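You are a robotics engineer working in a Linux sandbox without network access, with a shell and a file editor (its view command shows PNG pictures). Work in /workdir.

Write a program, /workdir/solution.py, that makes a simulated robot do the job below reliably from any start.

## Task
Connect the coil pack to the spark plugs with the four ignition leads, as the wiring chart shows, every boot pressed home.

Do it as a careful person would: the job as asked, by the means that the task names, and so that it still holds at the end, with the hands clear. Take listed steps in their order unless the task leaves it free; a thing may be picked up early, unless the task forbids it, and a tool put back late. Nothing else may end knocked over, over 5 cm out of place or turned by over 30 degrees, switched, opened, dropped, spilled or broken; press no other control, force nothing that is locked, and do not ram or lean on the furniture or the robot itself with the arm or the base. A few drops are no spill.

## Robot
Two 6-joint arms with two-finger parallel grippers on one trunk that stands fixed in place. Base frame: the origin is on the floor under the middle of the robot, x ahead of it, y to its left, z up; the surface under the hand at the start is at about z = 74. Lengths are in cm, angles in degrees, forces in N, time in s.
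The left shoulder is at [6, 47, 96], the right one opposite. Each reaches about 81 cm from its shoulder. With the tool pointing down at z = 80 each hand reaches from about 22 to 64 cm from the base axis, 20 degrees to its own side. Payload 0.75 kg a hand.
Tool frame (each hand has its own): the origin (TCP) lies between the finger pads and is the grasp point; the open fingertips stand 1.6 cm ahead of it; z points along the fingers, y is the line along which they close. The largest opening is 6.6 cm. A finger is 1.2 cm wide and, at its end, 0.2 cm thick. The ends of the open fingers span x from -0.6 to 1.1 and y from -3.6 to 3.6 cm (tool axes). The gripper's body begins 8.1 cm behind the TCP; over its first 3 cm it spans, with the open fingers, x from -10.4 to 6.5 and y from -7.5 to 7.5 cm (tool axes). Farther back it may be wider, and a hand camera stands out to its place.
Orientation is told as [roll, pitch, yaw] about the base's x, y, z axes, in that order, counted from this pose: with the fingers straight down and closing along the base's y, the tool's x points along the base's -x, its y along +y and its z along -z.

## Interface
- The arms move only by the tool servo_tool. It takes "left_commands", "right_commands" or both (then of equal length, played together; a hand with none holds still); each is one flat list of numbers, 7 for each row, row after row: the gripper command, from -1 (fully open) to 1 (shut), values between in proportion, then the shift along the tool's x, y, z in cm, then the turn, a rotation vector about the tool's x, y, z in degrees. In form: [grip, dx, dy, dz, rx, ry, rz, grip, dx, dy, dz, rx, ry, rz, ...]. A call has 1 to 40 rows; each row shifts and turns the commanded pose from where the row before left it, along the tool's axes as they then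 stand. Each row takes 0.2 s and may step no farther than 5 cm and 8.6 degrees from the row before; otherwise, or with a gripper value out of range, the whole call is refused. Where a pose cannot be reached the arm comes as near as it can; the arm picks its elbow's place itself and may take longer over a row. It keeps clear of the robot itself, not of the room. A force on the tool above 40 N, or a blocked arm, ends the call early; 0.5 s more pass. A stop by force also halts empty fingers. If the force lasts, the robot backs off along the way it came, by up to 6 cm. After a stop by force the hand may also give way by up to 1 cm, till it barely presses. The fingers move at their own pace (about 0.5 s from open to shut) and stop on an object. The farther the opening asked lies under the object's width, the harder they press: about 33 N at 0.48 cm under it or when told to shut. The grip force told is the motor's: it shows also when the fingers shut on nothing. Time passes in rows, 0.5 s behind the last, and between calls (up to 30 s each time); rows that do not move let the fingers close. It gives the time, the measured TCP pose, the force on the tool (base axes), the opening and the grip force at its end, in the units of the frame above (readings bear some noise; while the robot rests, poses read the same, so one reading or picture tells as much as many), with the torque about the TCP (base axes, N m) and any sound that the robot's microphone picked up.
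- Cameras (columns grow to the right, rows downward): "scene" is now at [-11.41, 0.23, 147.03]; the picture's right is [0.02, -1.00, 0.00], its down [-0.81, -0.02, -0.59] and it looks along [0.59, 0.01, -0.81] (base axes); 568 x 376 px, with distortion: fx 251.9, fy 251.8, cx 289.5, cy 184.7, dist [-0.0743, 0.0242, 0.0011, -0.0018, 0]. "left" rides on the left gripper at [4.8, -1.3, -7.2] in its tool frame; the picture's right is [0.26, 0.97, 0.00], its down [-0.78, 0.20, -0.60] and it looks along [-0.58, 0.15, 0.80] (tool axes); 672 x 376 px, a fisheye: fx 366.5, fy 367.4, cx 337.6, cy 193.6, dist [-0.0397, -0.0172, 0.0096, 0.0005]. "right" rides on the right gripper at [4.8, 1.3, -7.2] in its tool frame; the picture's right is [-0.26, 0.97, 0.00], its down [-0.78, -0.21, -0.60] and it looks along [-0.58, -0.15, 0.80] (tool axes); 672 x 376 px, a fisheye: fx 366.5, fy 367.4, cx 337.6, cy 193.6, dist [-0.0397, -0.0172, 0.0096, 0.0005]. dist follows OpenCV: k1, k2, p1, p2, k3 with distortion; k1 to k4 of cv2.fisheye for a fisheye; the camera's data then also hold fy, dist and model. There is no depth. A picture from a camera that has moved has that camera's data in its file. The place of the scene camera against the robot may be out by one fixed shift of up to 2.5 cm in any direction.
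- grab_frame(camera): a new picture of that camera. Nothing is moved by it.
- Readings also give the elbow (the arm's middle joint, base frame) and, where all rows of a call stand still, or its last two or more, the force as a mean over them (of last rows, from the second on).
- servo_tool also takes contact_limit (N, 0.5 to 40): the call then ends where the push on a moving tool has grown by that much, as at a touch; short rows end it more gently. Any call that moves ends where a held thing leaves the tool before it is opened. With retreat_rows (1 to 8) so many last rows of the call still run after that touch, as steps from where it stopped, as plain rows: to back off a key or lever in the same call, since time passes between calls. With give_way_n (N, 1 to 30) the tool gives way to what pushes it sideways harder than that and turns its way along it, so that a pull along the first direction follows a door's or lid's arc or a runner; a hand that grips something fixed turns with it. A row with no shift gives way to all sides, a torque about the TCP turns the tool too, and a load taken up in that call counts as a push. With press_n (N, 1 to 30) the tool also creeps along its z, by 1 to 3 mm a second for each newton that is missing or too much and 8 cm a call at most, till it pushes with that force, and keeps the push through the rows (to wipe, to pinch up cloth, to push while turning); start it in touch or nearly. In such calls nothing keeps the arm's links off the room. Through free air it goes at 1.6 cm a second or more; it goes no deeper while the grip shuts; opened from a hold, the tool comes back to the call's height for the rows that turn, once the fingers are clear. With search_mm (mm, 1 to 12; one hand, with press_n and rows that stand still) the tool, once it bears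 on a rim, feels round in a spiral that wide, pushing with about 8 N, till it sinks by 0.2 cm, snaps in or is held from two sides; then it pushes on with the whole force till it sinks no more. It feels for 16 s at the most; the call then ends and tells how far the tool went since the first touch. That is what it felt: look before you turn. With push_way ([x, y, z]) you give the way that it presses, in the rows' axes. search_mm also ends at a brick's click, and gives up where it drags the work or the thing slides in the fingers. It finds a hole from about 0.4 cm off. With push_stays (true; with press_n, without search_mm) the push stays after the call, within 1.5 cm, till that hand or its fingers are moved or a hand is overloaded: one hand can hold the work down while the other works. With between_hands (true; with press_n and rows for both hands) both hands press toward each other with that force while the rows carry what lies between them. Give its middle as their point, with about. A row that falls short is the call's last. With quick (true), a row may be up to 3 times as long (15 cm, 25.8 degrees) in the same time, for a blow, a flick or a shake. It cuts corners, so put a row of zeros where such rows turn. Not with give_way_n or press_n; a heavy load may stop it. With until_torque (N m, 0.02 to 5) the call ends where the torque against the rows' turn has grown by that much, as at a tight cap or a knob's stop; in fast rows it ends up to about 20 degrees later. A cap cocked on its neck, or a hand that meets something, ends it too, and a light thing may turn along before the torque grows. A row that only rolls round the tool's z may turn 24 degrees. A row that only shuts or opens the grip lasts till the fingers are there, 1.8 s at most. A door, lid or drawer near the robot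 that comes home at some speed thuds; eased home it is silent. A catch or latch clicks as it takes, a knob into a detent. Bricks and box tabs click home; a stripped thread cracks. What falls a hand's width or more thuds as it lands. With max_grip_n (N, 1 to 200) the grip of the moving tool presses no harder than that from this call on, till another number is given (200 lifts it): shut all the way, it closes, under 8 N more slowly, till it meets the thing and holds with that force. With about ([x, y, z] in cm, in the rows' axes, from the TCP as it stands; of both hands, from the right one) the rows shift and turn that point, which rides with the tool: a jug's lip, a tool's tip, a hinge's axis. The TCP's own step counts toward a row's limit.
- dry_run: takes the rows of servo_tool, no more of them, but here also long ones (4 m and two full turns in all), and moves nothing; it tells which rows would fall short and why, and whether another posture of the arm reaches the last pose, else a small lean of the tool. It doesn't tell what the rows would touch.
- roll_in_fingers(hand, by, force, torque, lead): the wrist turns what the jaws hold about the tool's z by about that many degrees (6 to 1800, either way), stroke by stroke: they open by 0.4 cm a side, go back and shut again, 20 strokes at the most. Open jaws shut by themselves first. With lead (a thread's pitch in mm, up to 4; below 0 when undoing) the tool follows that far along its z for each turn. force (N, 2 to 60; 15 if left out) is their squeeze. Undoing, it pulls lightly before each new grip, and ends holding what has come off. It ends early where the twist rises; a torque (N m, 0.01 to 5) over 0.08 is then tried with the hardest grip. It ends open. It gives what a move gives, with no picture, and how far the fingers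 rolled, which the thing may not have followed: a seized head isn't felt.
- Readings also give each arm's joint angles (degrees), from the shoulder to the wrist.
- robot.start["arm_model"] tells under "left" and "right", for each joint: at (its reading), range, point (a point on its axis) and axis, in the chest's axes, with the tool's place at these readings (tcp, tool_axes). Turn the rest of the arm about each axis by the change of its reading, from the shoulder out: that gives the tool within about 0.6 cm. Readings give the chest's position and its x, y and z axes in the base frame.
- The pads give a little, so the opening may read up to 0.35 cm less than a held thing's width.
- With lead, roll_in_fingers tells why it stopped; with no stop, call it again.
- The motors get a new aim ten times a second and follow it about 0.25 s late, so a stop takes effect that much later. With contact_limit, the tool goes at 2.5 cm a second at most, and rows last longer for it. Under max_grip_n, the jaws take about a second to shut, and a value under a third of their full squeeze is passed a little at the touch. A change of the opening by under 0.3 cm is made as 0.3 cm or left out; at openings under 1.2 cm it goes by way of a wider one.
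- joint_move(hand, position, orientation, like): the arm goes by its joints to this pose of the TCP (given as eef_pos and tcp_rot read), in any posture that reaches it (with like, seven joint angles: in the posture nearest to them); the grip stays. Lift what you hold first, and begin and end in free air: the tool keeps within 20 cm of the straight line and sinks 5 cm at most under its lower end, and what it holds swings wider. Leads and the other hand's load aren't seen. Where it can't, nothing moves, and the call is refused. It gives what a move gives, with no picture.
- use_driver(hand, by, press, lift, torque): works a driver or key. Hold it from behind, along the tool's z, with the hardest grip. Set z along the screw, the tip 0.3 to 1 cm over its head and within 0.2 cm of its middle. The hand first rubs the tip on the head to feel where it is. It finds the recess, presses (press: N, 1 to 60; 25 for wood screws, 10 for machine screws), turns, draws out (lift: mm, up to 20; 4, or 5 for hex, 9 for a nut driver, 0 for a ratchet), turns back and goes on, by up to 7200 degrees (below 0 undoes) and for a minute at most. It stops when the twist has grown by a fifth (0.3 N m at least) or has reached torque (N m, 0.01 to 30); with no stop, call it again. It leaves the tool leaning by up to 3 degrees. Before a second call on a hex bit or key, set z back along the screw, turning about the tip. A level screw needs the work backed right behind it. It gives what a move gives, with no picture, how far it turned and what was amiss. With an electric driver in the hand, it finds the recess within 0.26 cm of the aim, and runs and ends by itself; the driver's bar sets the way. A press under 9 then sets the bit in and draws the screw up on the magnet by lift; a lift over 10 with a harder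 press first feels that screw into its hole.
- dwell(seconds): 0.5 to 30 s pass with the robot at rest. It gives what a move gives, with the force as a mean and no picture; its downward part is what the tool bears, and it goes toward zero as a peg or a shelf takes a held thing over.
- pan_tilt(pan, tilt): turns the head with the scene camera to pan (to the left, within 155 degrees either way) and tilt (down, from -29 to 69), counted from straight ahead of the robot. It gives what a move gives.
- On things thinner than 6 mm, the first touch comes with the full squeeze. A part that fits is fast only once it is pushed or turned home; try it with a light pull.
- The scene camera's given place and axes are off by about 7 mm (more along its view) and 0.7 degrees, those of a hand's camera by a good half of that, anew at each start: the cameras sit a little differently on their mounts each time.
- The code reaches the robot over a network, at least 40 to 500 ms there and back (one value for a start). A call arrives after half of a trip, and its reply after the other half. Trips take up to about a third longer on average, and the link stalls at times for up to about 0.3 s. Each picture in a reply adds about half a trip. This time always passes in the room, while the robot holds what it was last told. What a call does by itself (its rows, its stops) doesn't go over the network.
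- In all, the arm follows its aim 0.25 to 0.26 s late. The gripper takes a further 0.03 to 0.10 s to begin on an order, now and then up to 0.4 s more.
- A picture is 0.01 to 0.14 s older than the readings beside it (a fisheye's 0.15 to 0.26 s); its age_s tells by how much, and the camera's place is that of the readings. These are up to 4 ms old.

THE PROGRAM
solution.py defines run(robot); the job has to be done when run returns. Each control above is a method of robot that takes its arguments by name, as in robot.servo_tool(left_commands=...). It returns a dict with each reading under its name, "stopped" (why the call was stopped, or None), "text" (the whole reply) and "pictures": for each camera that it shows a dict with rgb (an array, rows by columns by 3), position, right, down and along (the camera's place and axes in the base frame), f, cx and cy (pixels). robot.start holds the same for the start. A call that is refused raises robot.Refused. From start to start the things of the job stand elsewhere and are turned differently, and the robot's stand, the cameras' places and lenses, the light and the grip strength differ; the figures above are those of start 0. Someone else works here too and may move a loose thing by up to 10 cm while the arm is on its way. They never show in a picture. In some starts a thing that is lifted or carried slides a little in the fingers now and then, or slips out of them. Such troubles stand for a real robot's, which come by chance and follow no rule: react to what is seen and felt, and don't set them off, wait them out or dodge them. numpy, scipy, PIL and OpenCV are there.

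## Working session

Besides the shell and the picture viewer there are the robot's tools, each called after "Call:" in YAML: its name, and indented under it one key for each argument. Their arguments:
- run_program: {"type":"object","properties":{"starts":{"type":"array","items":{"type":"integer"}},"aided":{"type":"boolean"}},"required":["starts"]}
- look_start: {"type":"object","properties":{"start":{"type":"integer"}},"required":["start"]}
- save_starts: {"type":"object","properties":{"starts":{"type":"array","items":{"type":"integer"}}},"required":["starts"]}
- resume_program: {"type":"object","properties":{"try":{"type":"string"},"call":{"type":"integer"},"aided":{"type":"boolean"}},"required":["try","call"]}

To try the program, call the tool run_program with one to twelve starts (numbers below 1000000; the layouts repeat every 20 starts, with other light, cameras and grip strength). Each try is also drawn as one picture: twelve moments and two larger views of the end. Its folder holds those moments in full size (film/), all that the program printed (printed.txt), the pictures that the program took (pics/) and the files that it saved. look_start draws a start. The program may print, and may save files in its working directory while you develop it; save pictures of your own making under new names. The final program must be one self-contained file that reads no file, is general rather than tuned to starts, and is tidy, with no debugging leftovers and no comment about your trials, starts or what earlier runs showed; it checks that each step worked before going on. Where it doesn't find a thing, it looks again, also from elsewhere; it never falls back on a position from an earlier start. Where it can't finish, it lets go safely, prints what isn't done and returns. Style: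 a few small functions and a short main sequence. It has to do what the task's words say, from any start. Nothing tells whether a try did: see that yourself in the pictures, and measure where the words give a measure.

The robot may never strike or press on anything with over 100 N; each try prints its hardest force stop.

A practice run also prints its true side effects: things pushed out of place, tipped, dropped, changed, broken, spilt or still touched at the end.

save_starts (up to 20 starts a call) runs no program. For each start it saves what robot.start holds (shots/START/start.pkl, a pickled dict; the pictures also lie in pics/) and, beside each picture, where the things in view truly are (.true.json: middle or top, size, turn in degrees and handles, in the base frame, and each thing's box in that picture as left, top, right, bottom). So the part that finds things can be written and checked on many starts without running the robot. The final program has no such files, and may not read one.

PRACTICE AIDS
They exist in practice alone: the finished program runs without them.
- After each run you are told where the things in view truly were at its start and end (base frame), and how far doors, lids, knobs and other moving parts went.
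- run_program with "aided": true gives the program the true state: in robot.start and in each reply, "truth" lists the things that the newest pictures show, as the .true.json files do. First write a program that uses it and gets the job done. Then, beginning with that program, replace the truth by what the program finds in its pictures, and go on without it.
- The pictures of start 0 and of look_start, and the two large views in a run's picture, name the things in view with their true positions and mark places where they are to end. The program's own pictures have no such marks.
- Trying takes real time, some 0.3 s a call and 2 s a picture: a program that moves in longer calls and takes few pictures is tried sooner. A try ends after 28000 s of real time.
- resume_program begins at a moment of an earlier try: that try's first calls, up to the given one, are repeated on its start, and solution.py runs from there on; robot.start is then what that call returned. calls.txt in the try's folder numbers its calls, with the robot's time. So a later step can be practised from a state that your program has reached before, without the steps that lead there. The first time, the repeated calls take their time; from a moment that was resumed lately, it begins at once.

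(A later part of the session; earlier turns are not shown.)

View /workdir/tmp/a.png

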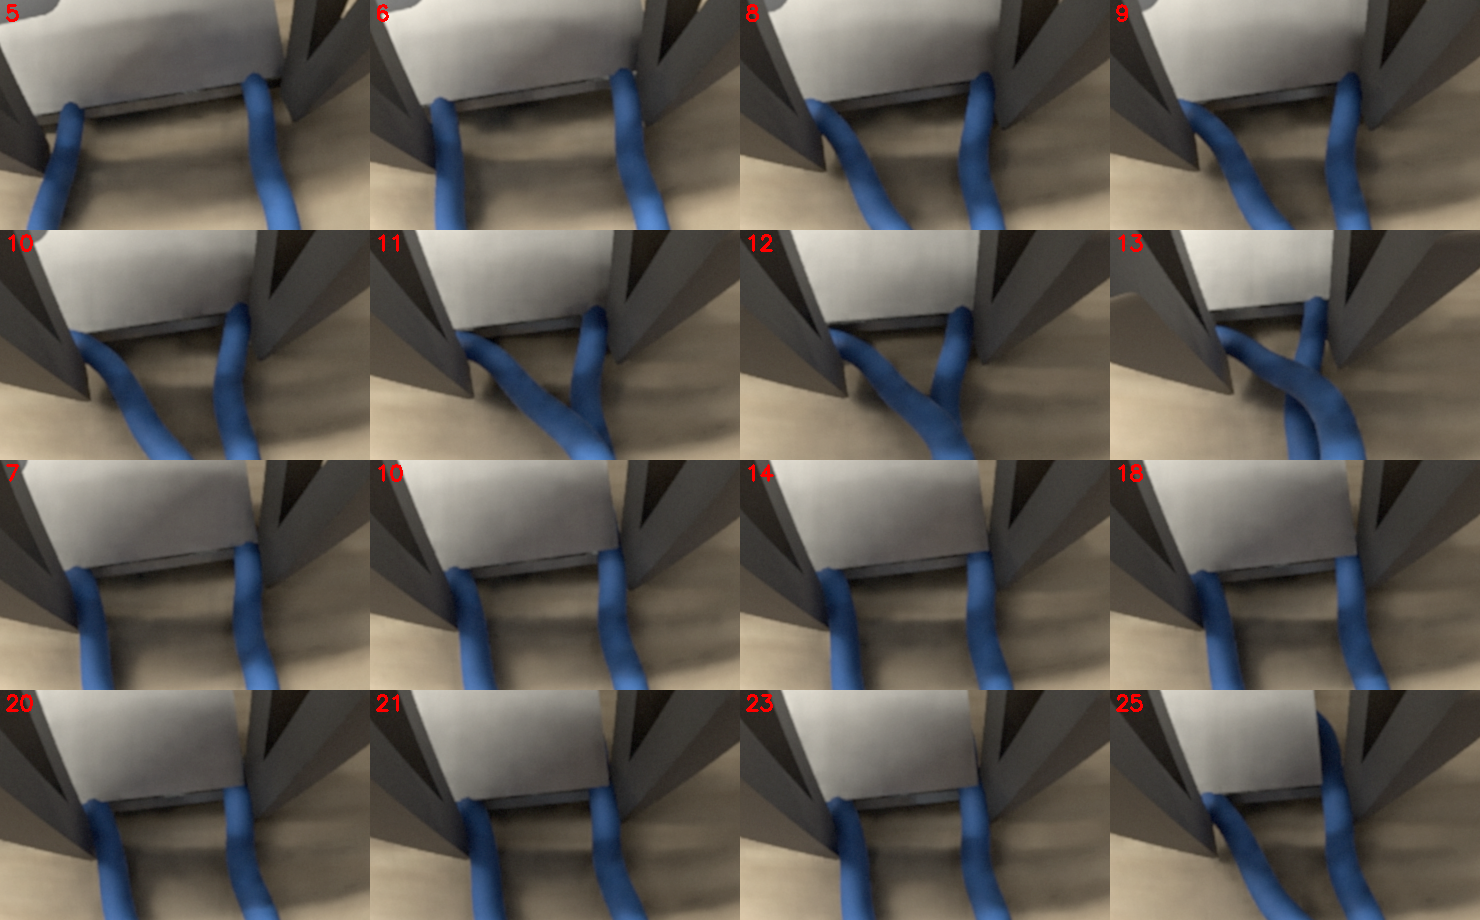

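```bash
cd /workdir && wc -l src/*.py && cat src/55_snag.py && cat old/src6/55_snag.py
```

```text
  198 src/10_geometry.py
  199 src/20_engine.py
  241 src/25_leads.py
  198 src/30_arm.py
  267 src/40_room.py
  296 src/50_hand.py
   95 src/55_snag.py
  306 src/60_job.py
   12 src/90_main.py
 1812 total


# ---------------------------------------------------------------- a cable that is caught in the chart

def upright(chart):
    return chart @ pose(spin(1, -CHART_LEAN), np.zeros(3))


def caught(cell, arm, leads):
    """Whether a cable runs into the seam between the chart's board and its foot, near this hand's corner."""
    F = upright(cell.chart)
    cables = apply(inv(F), np.vstack([lead.cable for lead in leads]))
    if box_distance(cables, [[[1.2, -CHART_HALF, 0], [8, CHART_HALF, 3]]]).min() > 0.5:
        return False
    seam = apply(F, grid((-0.4, -0.9), arm.sign * (CHART_HALF - np.arange(0, 7, 0.25)), [0.5]))
    return evidence(cell.watch([arm], seam[::4], 3, 20, 25), seam, CABLE_RADIUS, "blue").max() > -0.2


def astride(arm, F, opening, back=0.0, out=0.0, up=0.0, swing=0.0):
    """The tool pose with one fingertip in the seam and the other higher up against the board's side, shifted as told."""
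    yaw, roll = np.degrees(np.arcsin([1.8 / max(opening, 3.6), 1.0 / max(opening, 4.2)]))
    R = spin(2, -arm.sign * (yaw + swing)) @ spin(1, -20) @ spin(0, arm.sign * roll) @ TOOL_DOWN
    inner = np.array([back + 0.53 * up, arm.sign * (CHART_HALF + out - opening * R[1, 1]), 0.45 + up])
    return F @ pose(R, inner + R @ [0.15, arm.sign * opening / 2, -1.55])


def bear(arm, T):
    """Moves to a pose in touch with something that gives."""
    with suppress(Trouble):
        arm.line(T, step=0.7)
        arm.settle(np.zeros(3), T[:3, 3], T[:3, :3], 0.15, tries=3)


def track_chart(cell, arm):
    """The chart's upright pose, as this hand sees it now, from where it is or else from a better place."""
    views, place = [cell.look(arm)], np.r_[cell.chart[:2, 3], turn_of(upright(cell.chart)[:3, :3])[2]]
    for _ in range(4):
        found, count = locate_chart(views, place)
        if count >= 6:
            cell.chart = chart_pose(found)
            return upright(cell.chart)
        views = cell.watch([arm], apply(cell.chart, CHART_DOTS), 1, 36, 20, views)
    raise Trouble("the chart is lost from sight")


def straddle(cell, arm):
    """Sets the open fingers across the chart's corner, a little above the seam, and nudges it inward."""
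    F, arm.opening = upright(cell.chart), WIDEST
    cell.travel(arm, arm.solve(astride(arm, F, WIDEST, back=-4, out=1.5, up=5)))
    for out in (1.2, -2):
        bear(arm, astride(arm, F, WIDEST, out=out, up=2))


def leave_chart(cell, arm):
    let_go(cell, arm, arm.read("width") + 1.5)
    cell.rest(arm)
    track_chart(cell, cell.other(arm))
    cell.rest(cell.other(arm))


def outward(cell, arm):
    """How far the chart stands from its first place, toward this hand's side."""
    return arm.sign * gap(cell.chart_home, cell.chart)[4]


def squeeze(arm, F, back=0.0):
    """Shuts the fingers further and lets them work for a while. Returns how wide they stay."""
    width = arm.read("width")
    bear(arm, astride(arm, F, width, back))
    with suppress(Trouble):
        arm.fingers(width - 1.2 if width > 2.4 else 0)
    arm.reading = arm.robot.dwell(seconds=6)
    return arm.read("width")


def squeeze_out(cell, arm):
    """Pinches across the chart's corner, which makes the cable creep along the seam, and rocks it out at the end.
    The chart springs inward as the cable comes out, so it is first drawn outward by the cable."""
    F, out, widths = upright(cell.chart), max(8 - outward(cell, arm), -2), []
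    straddle(cell, arm)
    bear(arm, astride(arm, F, WIDEST, out=-2.3))
    bear(arm, astride(arm, F, WIDEST, out=out, swing=0.7 * (out + 2)))
    F = track_chart(cell, cell.other(arm))
    while len(widths) < 7 or widths[-1] < widths[-7] - 0.1:
        widths.append(squeeze(arm, F))
    for back in (-0.5, 0) * 3 if widths[-1] < 1.5 else ():
        squeeze(arm, F, back)
    leave_chart(cell, arm)


def put_back(cell, arm):
    """Pushes the chart inward by its corner, to where it stood at first."""
    straddle(cell, arm)
    bear(arm, astride(arm, upright(cell.chart_home), WIDEST, up=2))
    leave_chart(cell, arm)


# ---------------------------------------------------------------- a cable that is caught in the chart

def upright(chart):
    return chart @ pose(spin(1, -CHART_LEAN), np.zeros(3))


def caught(cell, arm, leads):
    """Whether a cable runs into the seam between the chart's board and its foot, near this hand's corner."""
    F = upright(cell.chart)
    cables = apply(inv(F), np.vstack([lead.cable for lead in leads]))
    if box_distance(cables, [[[1.2, -CHART_HALF, 0], [8, CHART_HALF, 3]]]).min() > 0.5:
        return False
    seam = apply(F, grid((-0.4, -0.9), arm.sign * (CHART_HALF - np.arange(0, 7, 0.25)), [0.5]))
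    return evidence(cell.watch([arm], seam[::4], 3, 20, 25), seam, CABLE_RADIUS, "blue").max() > -0.2


def astride(arm, F, opening, back=0.0, out=0.0, up=0.0):
    """The tool pose with one fingertip on the seam and the other against the board's side, shifted as told."""
    yaw = np.degrees(np.arcsin(1.7 / max(opening, 3.6)))
    R = spin(2, -arm.sign * yaw) @ spin(1, -31) @ TOOL_DOWN
    inner = np.array([0.5 + back + 0.53 * up, arm.sign * (CHART_HALF + out - opening * R[1, 1]), 0.85 + up])
    return F @ pose(R, inner + R @ [0.5, arm.sign * opening / 2, -1.6])


def bear(arm, T, seconds=0):
    """Moves to a pose in touch with something that gives, and stays there."""
    with suppress(Trouble):
        arm.line(T, step=0.7)
        arm.settle(np.zeros(3), T[:3, 3], T[:3, :3], 0.15, tries=3)
    if seconds:
        arm.reading = arm.robot.dwell(seconds=seconds)


def straddle(cell, arm):
    """Sets the open fingers across the chart's corner, a little above the seam."""
    F, arm.opening = upright(cell.chart), WIDEST
    cell.travel(arm, arm.solve(astride(arm, F, WIDEST, back=-4, out=1.5, up=4)))
    for out in (1.2, -0.2):
        bear(arm, astride(arm, F, WIDEST, out=out, up=1.5))


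def outward(cell, arm):
    """How far the chart stands from its first place, toward this hand's side."""
    return arm.sign * gap(cell.chart_home, cell.chart)[4]


def squeeze_out(cell, arm):
    """Pinches across the chart's corner, which works the cable along the seam and out of it.
    The chart springs inward as the cable comes out, so it is first drawn outward."""
    F, out = upright(cell.chart), max(8 - outward(cell, arm), 0)
    straddle(cell, arm)
    for shift in np.linspace(-0.2, out, 4):
        bear(arm, astride(arm, F, WIDEST, out=shift))
    for _ in range(25):
        before = arm.read("width")
        with suppress(Trouble):
            arm.fingers(before - 1.2 if before > 2.4 else 0)
        bear(arm, astride(arm, F, arm.read("width"), out=out), 3)
        if arm.read("width") > before - 0.03:
            break
    for back in (0, -0.5) * 3:
        bear(arm, astride(arm, F, arm.read("width"), back, out), 8)
    let_go(cell, arm, arm.read("width") + 1.5)
    cell.rest(arm)
    find_chart(cell)


def put_back(cell, arm):
    """Pushes the chart inward by its corner, to where it stood at first."""
    straddle(cell, arm)
    bear(arm, astride(arm, upright(cell.chart_home), WIDEST, up=1.5))
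    arm.line(shifted(arm.T, 1.2 * arm.sign * cell.chart_home[:3, 1]), step=0.7)
    let_go(cell, arm, WIDEST)
    cell.rest(arm)
    find_chart(cell)
```

```bash
cd /workdir && cat src/60_job.py src/90_main.py
```

```text
# ---------------------------------------------------------------- the job

ORDER = "2314"  # the hands come from the sides, so the inner wells go first
ANY_TILT = (35, 15, -5, -25, 55)
CRAMPED = 32  # the cost of a grasp from which the fingers would rub on things


def follow_cable(cell, arms, views, black, greys, others=()):
    """Traces a lead, and adds views of the place where the trace loses the cable."""
    for _ in range(2):
        lead = trace(views, black, greys, others)
        unsure = lead.cable[evidence(views, lead.cable, CABLE_RADIUS, "blue") < 0.1]
        if len(unsure) < 7:
            return lead
        targets = np.vstack([unsure[:7], unsure[3] + 4 * directions(8)])
        views[:] = cell.watch(arms, targets, 2, 24, 15, views)
    return trace(views, black, greys, others)


def survey(cell, arm, spots):
    """Finds the loose leads around these spots."""
    box = np.maximum(spots.min(0) - 10, [0, -99, TABLE]), spots.max(0) + [10, 10, 12]
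    targets = np.vstack([spots, spots + 8 * unit(spots - spots.mean(0)) * [1, 1, 0]])
    views = cell.watch([arm], targets, 4, 28, 35)
    blacks = find_boots(views, BLACK, blue_cloud(views, *box))
    ends = [[black.tip, black.middle, trace(views, black, []).cable[-1]] for black in blacks]
    views = cell.watch([arm], np.vstack(ends or [targets]), 2, 22, 35, views)
    cloud = blue_cloud(views, *box)
    greys = [grey for grey in find_boots(views, GREY, cloud, 0.4) if not cell.plugged(grey)]
    blacks = [black for black in find_boots(views, BLACK, cloud, 0.55) if not cell.plugged(black)]
    cell.loose[arm] = [follow_cable(cell, [arm], views, black, greys) for black in blacks]
    cell.mind()
    return cell.loose[arm]


def loose_leads(cell, arm):
    """A hand and the leads that it finds: this hand's beside or on the engine, or else the other's."""
    spots = spot_cables(View(cell.robot.grab_frame(camera="scene")["pictures"]["scene"]))
    aside = apply(inv(cell.engine), spots)[:, 1] * arm.sign
    on_top = apply(cell.engine, grid((-18, -10, -2, 6), (-14, -5, 5, 14), [8]))
    for hand, places in ((arm, spots[aside > 16]), (arm, on_top), (cell.other(arm), spots[aside < -16])):
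        cell.rest(cell.other(hand))
        if len(places) > 4 and survey(cell, hand, places):
            return hand, cell.loose[hand]
    raise Trouble("no loose lead is in sight")


def crossings(course, other):
    """The places along a course where another lead crosses it, and how far above it that lead lies there."""
    apart = other.course() - course[:, None]
    crossed = norm(apart[..., :2], axis=-1) < 0.3
    return np.nonzero(crossed)[0], apart[crossed, 2]


def pinned(lead, others):
    """Whether another lead lies across this one."""
    return any((crossings(lead.course(), other)[1] > -0.1).any() for other in others if other is not lead)


def pick_up(cell, grasp):
    """Takes a loose lead and lifts it. Returns it as it lay, in the tool's frame."""
    take(cell, grasp)
    leads = cell.loose[grasp.arm]
    lead = min(leads, key=lambda lead: norm(lead.course() - grasp.boot.middle, axis=-1).min())
    leads.remove(lead)
    cell.mind()
    hoist(cell, grasp.arm, grasp.held)
    return lead.moved(inv(grasp.T))


def move_lead(cell, arm, leads):
    """Takes a loose lead by whatever can be reached, and lays it out in a free lane."""
    handles = [part for lead in leads for part in (lead.black, lead.grey, *lead.pieces[0], *lead.pieces[1]) if part]
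    grasp = best_grasp(cell, [arm], handles, lay_by, ANY_TILT)
    pick_up(cell, grasp)
    cell.mishaps.append(grasp.T)
    T, _ = lay_by(cell, arm, grasp.held)
    bring(cell, arm, grasp.held, shifted(T, 21 * UP), dangling(cell, grasp.held, 0))
    arm.line(T, step=1.2)
    let_go(cell, arm, 2 * grasp.held.kind.radius + 1.4)


def shift_end(cell, grasp, onward, height, strain=None):
    """Lifts one end of a lead to a height over the table and lays it down where onward says. Returns it as it lies."""
    take(cell, grasp)
    arm, held = grasp.arm, grasp.held
    cell.mind(carried=grasp.boot)
    arm.line(shifted(arm.T, max(2.5, TABLE + height - arm.T[2, 3]) * UP), step=0.8)
    T, _ = onward(cell, arm, held)
    bring(cell, arm, held, shifted(T, 5 * UP), strain and strain(held))
    arm.line(T, step=1.2)
    let_go(cell, arm, 2 * held.kind.radius + 1.4)
    return held.moved(T)


def move_end(cell, lead):
    """Takes the free end of a plugged lead by whatever can be reached, and lays it beside the engine."""
    onward = partial(lay_by, plugged=lead.black)
    grasp = best_grasp(cell, cell.arms, [part for part in (lead.grey, *lead.pieces[1]) if part], onward, ANY_TILT)
    end = shift_end(cell, grasp, onward, 13, partial(tethered, plugged=lead.black))
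    lead.grey = Boot(GREY, end.tip, end.way)


def untwist(cell, arm, leads):
    """Of two leads that each lie across the other, lifts an upper end over into the other's loop."""
    ends = []
    for lead, other in itertools.permutations(leads, 2):
        for boot, course in ((lead.black, lead.course()), (lead.grey, lead.course()[::-1])):
            places, heights = crossings(course, other)
            if boot and len(places) and heights[places < places[0] + 8].mean() < 0:
                ends.append((places[0], boot, course[places[-1]], other.cable[[0, -1]].mean(0)))
    if not ends:
        return move_lead(cell, arm, leads)
    _, boot, pivot, mouth = min(ends, key=lambda end: end[0])
    way, reach = unit((mouth - pivot) * [1, 1, 0]), min(norm(boot.middle - pivot), norm(mouth - pivot) - 2)
    onward = partial(lay_at, middles=[np.r_[(pivot + reach * way)[:2], TABLE + 2.4]], ways=[way], rise=5)
    shift_end(cell, best_grasp(cell, [arm], [boot], onward, ANY_TILT), onward, 7)


def arch(black, grey):
    """The lead between two upright boots, as it is likely to run."""
    t = np.linspace(0, 1, CABLE_LENGTH)[:, None]
    a, b = black.at(BLACK.length), grey.at(GREY.length)
    rise = np.sqrt(max(31 ** 2 - norm(b - a) ** 2, 0))
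    return Lead(black, a + (b - a) * t * t * (3 - 2 * t) + UP * 2 * t * (1 - t) * rise, grey)


def fit_black(cell, well, stuck):
    """Fetches a loose lead and plugs its black boot into the well. Leads that lie awkwardly are first laid out anew."""
    hole = cell.hole(well)
    arm, leads = loose_leads(cell, cell.arms[int(WELLS[well][1] < 0)])
    if caught(cell, arm, leads):
        return squeeze_out(cell, arm)
    if outward(cell, arm) > 2.2 and not stuck:
        return put_back(cell, arm)
    free = [lead for lead in leads if not pinned(lead, leads)]
    if not free and not stuck:
        return untwist(cell, arm, leads)
    grasp = best_grasp(cell, [arm], [lead.black for lead in free], partial(berth, hole=hole))
    if grasp is None or stuck:
        return move_lead(cell, arm, free or leads)
    held, load = grasp.held, pick_up(cell, grasp)
    aside = load.cable[-1] - held.tip
    aside = 4.5 * unit(aside - held.way * dot(aside, held.way))
    carry(cell, arm, held, hole, dangling(cell, held, aside), held.at(3) + aside)
    cell.fitted[well] = arch(held.moved(arm.T), Boot(GREY, apply(arm.T, held.at(3) + aside), -UP))
    cell.mind(aimed_at=cell.fitted[well].black)
    plug_in(cell, arm, held, hole)
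    cell.home.add(well)
    let_go(cell, arm, 2 * BLACK.radius + 0.9)


def fit_grey(cell, well, tower, stuck):
    """Takes the grey boot of the lead in this well and plugs it into the tower, or first lays it out anew."""
    lead, hole = cell.fitted[well], cell.hole(tower)
    grasp = lead.grey and best_grasp(cell, cell.arms, [lead.grey], partial(berth, hole=hole))
    if not lead.grey and not stuck:
        raise Trouble("the short grey boot is not in sight")
    if grasp is None or (grasp.cost > CRAMPED) != stuck:
        return move_end(cell, lead)
    arm, held = grasp.arm, grasp.held
    take(cell, grasp)
    cell.mind(carried=lead.grey)
    arm.line(shifted(arm.T, 2.5 * UP), step=0.8)
    carry(cell, arm, held, hole, tethered(held, lead.black))
    cell.fitted[well] = arch(lead.black, held.moved(arm.T))
    cell.mind(aimed_at=cell.fitted[well].grey)
    plug_in(cell, arm, held, hole)
    cell.home.add(tower)
    let_go(cell, arm, 2 * GREY.radius + 0.9)


def press_again(cell, boot, name):
    """Presses home a boot that stands in its hole."""
    grasp = best_grasp(cell, cell.arms, [boot], sink=boot.tip[2] - cell.hole(name)[2] + boot.kind.depth)
    take(cell, grasp)
    press_home(grasp.arm, grasp.held, cell.hole(name))
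    cell.home.add(name)
    let_go(cell, grasp.arm, 2 * boot.kind.radius + 0.9)


def in_hole(views, kind, hole):
    """The pose of a boot standing in this hole that best fits the views."""
    def prior(tips, _):
        return -2 * (norm((tips - hole)[:, :2], axis=-1) ** 2 + short(tips[:, 2] - hole[2], -kind.depth - 0.2) ** 2)

    guesses = [Boot(kind, hole - share * kind.depth * UP, -UP) for share in (1, 0.6, 0.3)]
    return max((fit_boot(views, guess, 0.2, 3, prior) for guess in guesses), key=lambda boot: boot.score)


def check_hole(cell, views, kind, name):
    """The boot that stands in this hole, if any, and notes whether it is home. In doubt it looks from nearer."""
    hole = cell.hole(name)
    boot = in_hole(views, kind, hole)
    if boot.score < 0.33 or boot.tip[2] > hole[2] - kind.depth + 0.25:
        boot = in_hole(cell.watch(cell.arms, hole + np.outer([1, 2, 3], UP), 3, 19, 15), kind, hole)
    missing = boot.tip[2] - hole[2] + kind.depth
    present = boot.score > 0.25 and missing < kind.depth
    if present and missing < (0.4 if name in cell.home else 0.2):
        cell.home.add(name)
    else:
        cell.home.discard(name)
    return boot if present else None


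def loose_end(cell, views, lead):
    """The grey boot in which the lead's cable ends, from a closer look."""
    way = unit(lead.cable[-1] - lead.cable[-3])
    targets = lead.cable[-1] + np.outer(np.arange(-1, 5), way)
    views = views + cell.watch(cell.arms, targets, 2, 19, 15)
    guesses = [Boot(GREY, lead.cable[-1] + (GREY.length + on) * way, way) for on in (-1, 0, 1)]
    grey = max((fit_boot(views, guess, 0.4, 8) for guess in guesses), key=lambda boot: boot.score)
    return grey if grey.score > 0.3 and not cell.plugged(grey) else None


def inspect(cell):
    """Looks over the leads on the engine: how they run, and which of their boots are home."""
    if not cell.fitted:
        return
    cell.mind()
    targets = np.vstack([lead.course()[30::20 if cell.wiring[well] in cell.home else 8] for well, lead in cell.fitted.items()])
    views = cell.watch(cell.arms, targets[cell.from_things(targets) > 0], 5, 28, 15)
    traced = []
    for well in sorted(cell.fitted, key=lambda well: cell.wiring[well] not in cell.home):
        lead, black, tower = cell.fitted[well], check_hole(cell, views, BLACK, well), cell.wiring[well]
        if black is None:
            del cell.fitted[well]
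            cell.home.discard(tower)
            continue
        expected = lead.grey and norm(lead.grey.tip - cell.hole(tower)) < 4
        grey = check_hole(cell, views, GREY, tower) if expected else None
        lead = cell.fitted[well] = follow_cable(cell, cell.arms, views, black, [grey] if grey else [], traced)
        traced += [lead] if lead.grey else []
        cell.mind()
        lead.grey = grey or loose_end(cell, views, lead)
    cell.mind()
    for arm in cell.arms:
        cell.rest(arm)


def advance(cell, well, stuck):
    """Takes the next step toward the lead between this well and its tower."""
    lead, tower = cell.fitted.get(well), cell.wiring[well]
    if lead is None:
        fit_black(cell, well, stuck)
    elif well not in cell.home:
        press_again(cell, lead.black, well)
    elif lead.grey and norm(lead.grey.tip - cell.hole(tower) + 0.8 * UP) < 0.8:
        press_again(cell, lead.grey, tower)
    else:
        fit_grey(cell, well, tower, stuck)


def back_off(cell, arm):
    """Moves the hand a little, the way that frees it most."""
    q = arm.solve(shifted(arm.T, 3 * directions(60)))
    freedom = np.minimum(cell.clearances(arm, q, arm.opening), 3) @ [2, 2, 1] + np.minimum(arm.ease(q), 3)
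    arm.line(arm.tool(q[freedom.argmax()]), step=1)


def withdraw(cell):
    """Puts back whatever the hands hold, lets go and brings them to rest."""
    for arm in sorted(cell.arms, key=lambda arm: arm.trail is not None):
        with suppress(Trouble):
            arm.relax()
            if arm.trail and arm.read("width") > 0.3:
                arm.retrace()
        with suppress(Trouble):
            if arm.opening < WIDEST:
                let_go(cell, arm, max(arm.opening, arm.read("width") + 1.5))
        for _ in range(3):
            with suppress(Trouble):
                cell.rest(arm)
                break
            with suppress(Trouble):
                back_off(cell, arm)
        arm.relax()


def attempt(cell, step, *arguments):
    """Tries a step. Tells whether it worked; if not, the hands are drawn back."""
    try:
        step(cell, *arguments)
        return True
    except Trouble as trouble:
        print("Setback:", trouble)
        cell.mishaps += [arm.T for arm in cell.arms if arm.opening < WIDEST]
        withdraw(cell)
        return False


def undone(cell):
    return [well for well in ORDER if not {well, cell.wiring[well]} <= cell.home]


def connect(cell):
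    """Works at one well after the other, looking after each step. A well that gives trouble waits till later."""
    steps, idle = dict.fromkeys(ORDER, 0), dict.fromkeys(ORDER, 0)
    while undone(cell) and sum(steps.values()) < 48:
        well, before = min(undone(cell), key=lambda well: steps[well] // 10), set(cell.home)
        attempt(cell, advance, well, idle[well] % 4 == 3)
        any(attempt(cell, inspect) for _ in range(3))
        steps[well] += 1
        idle[well] = 0 if cell.home - before else idle[well] + 1


def run(robot):
    cell = Cell(robot)
    for step in (find_engine, calibrate_arms, find_chart):
        if not any(attempt(cell, step) for _ in range(3)):
            print("Not done: no lead is connected.")
            return
    connect(cell)
    withdraw(cell)
    for well in undone(cell):
        print(f"Not done: the lead from tower {cell.wiring[well]} to plug {well}.")
```

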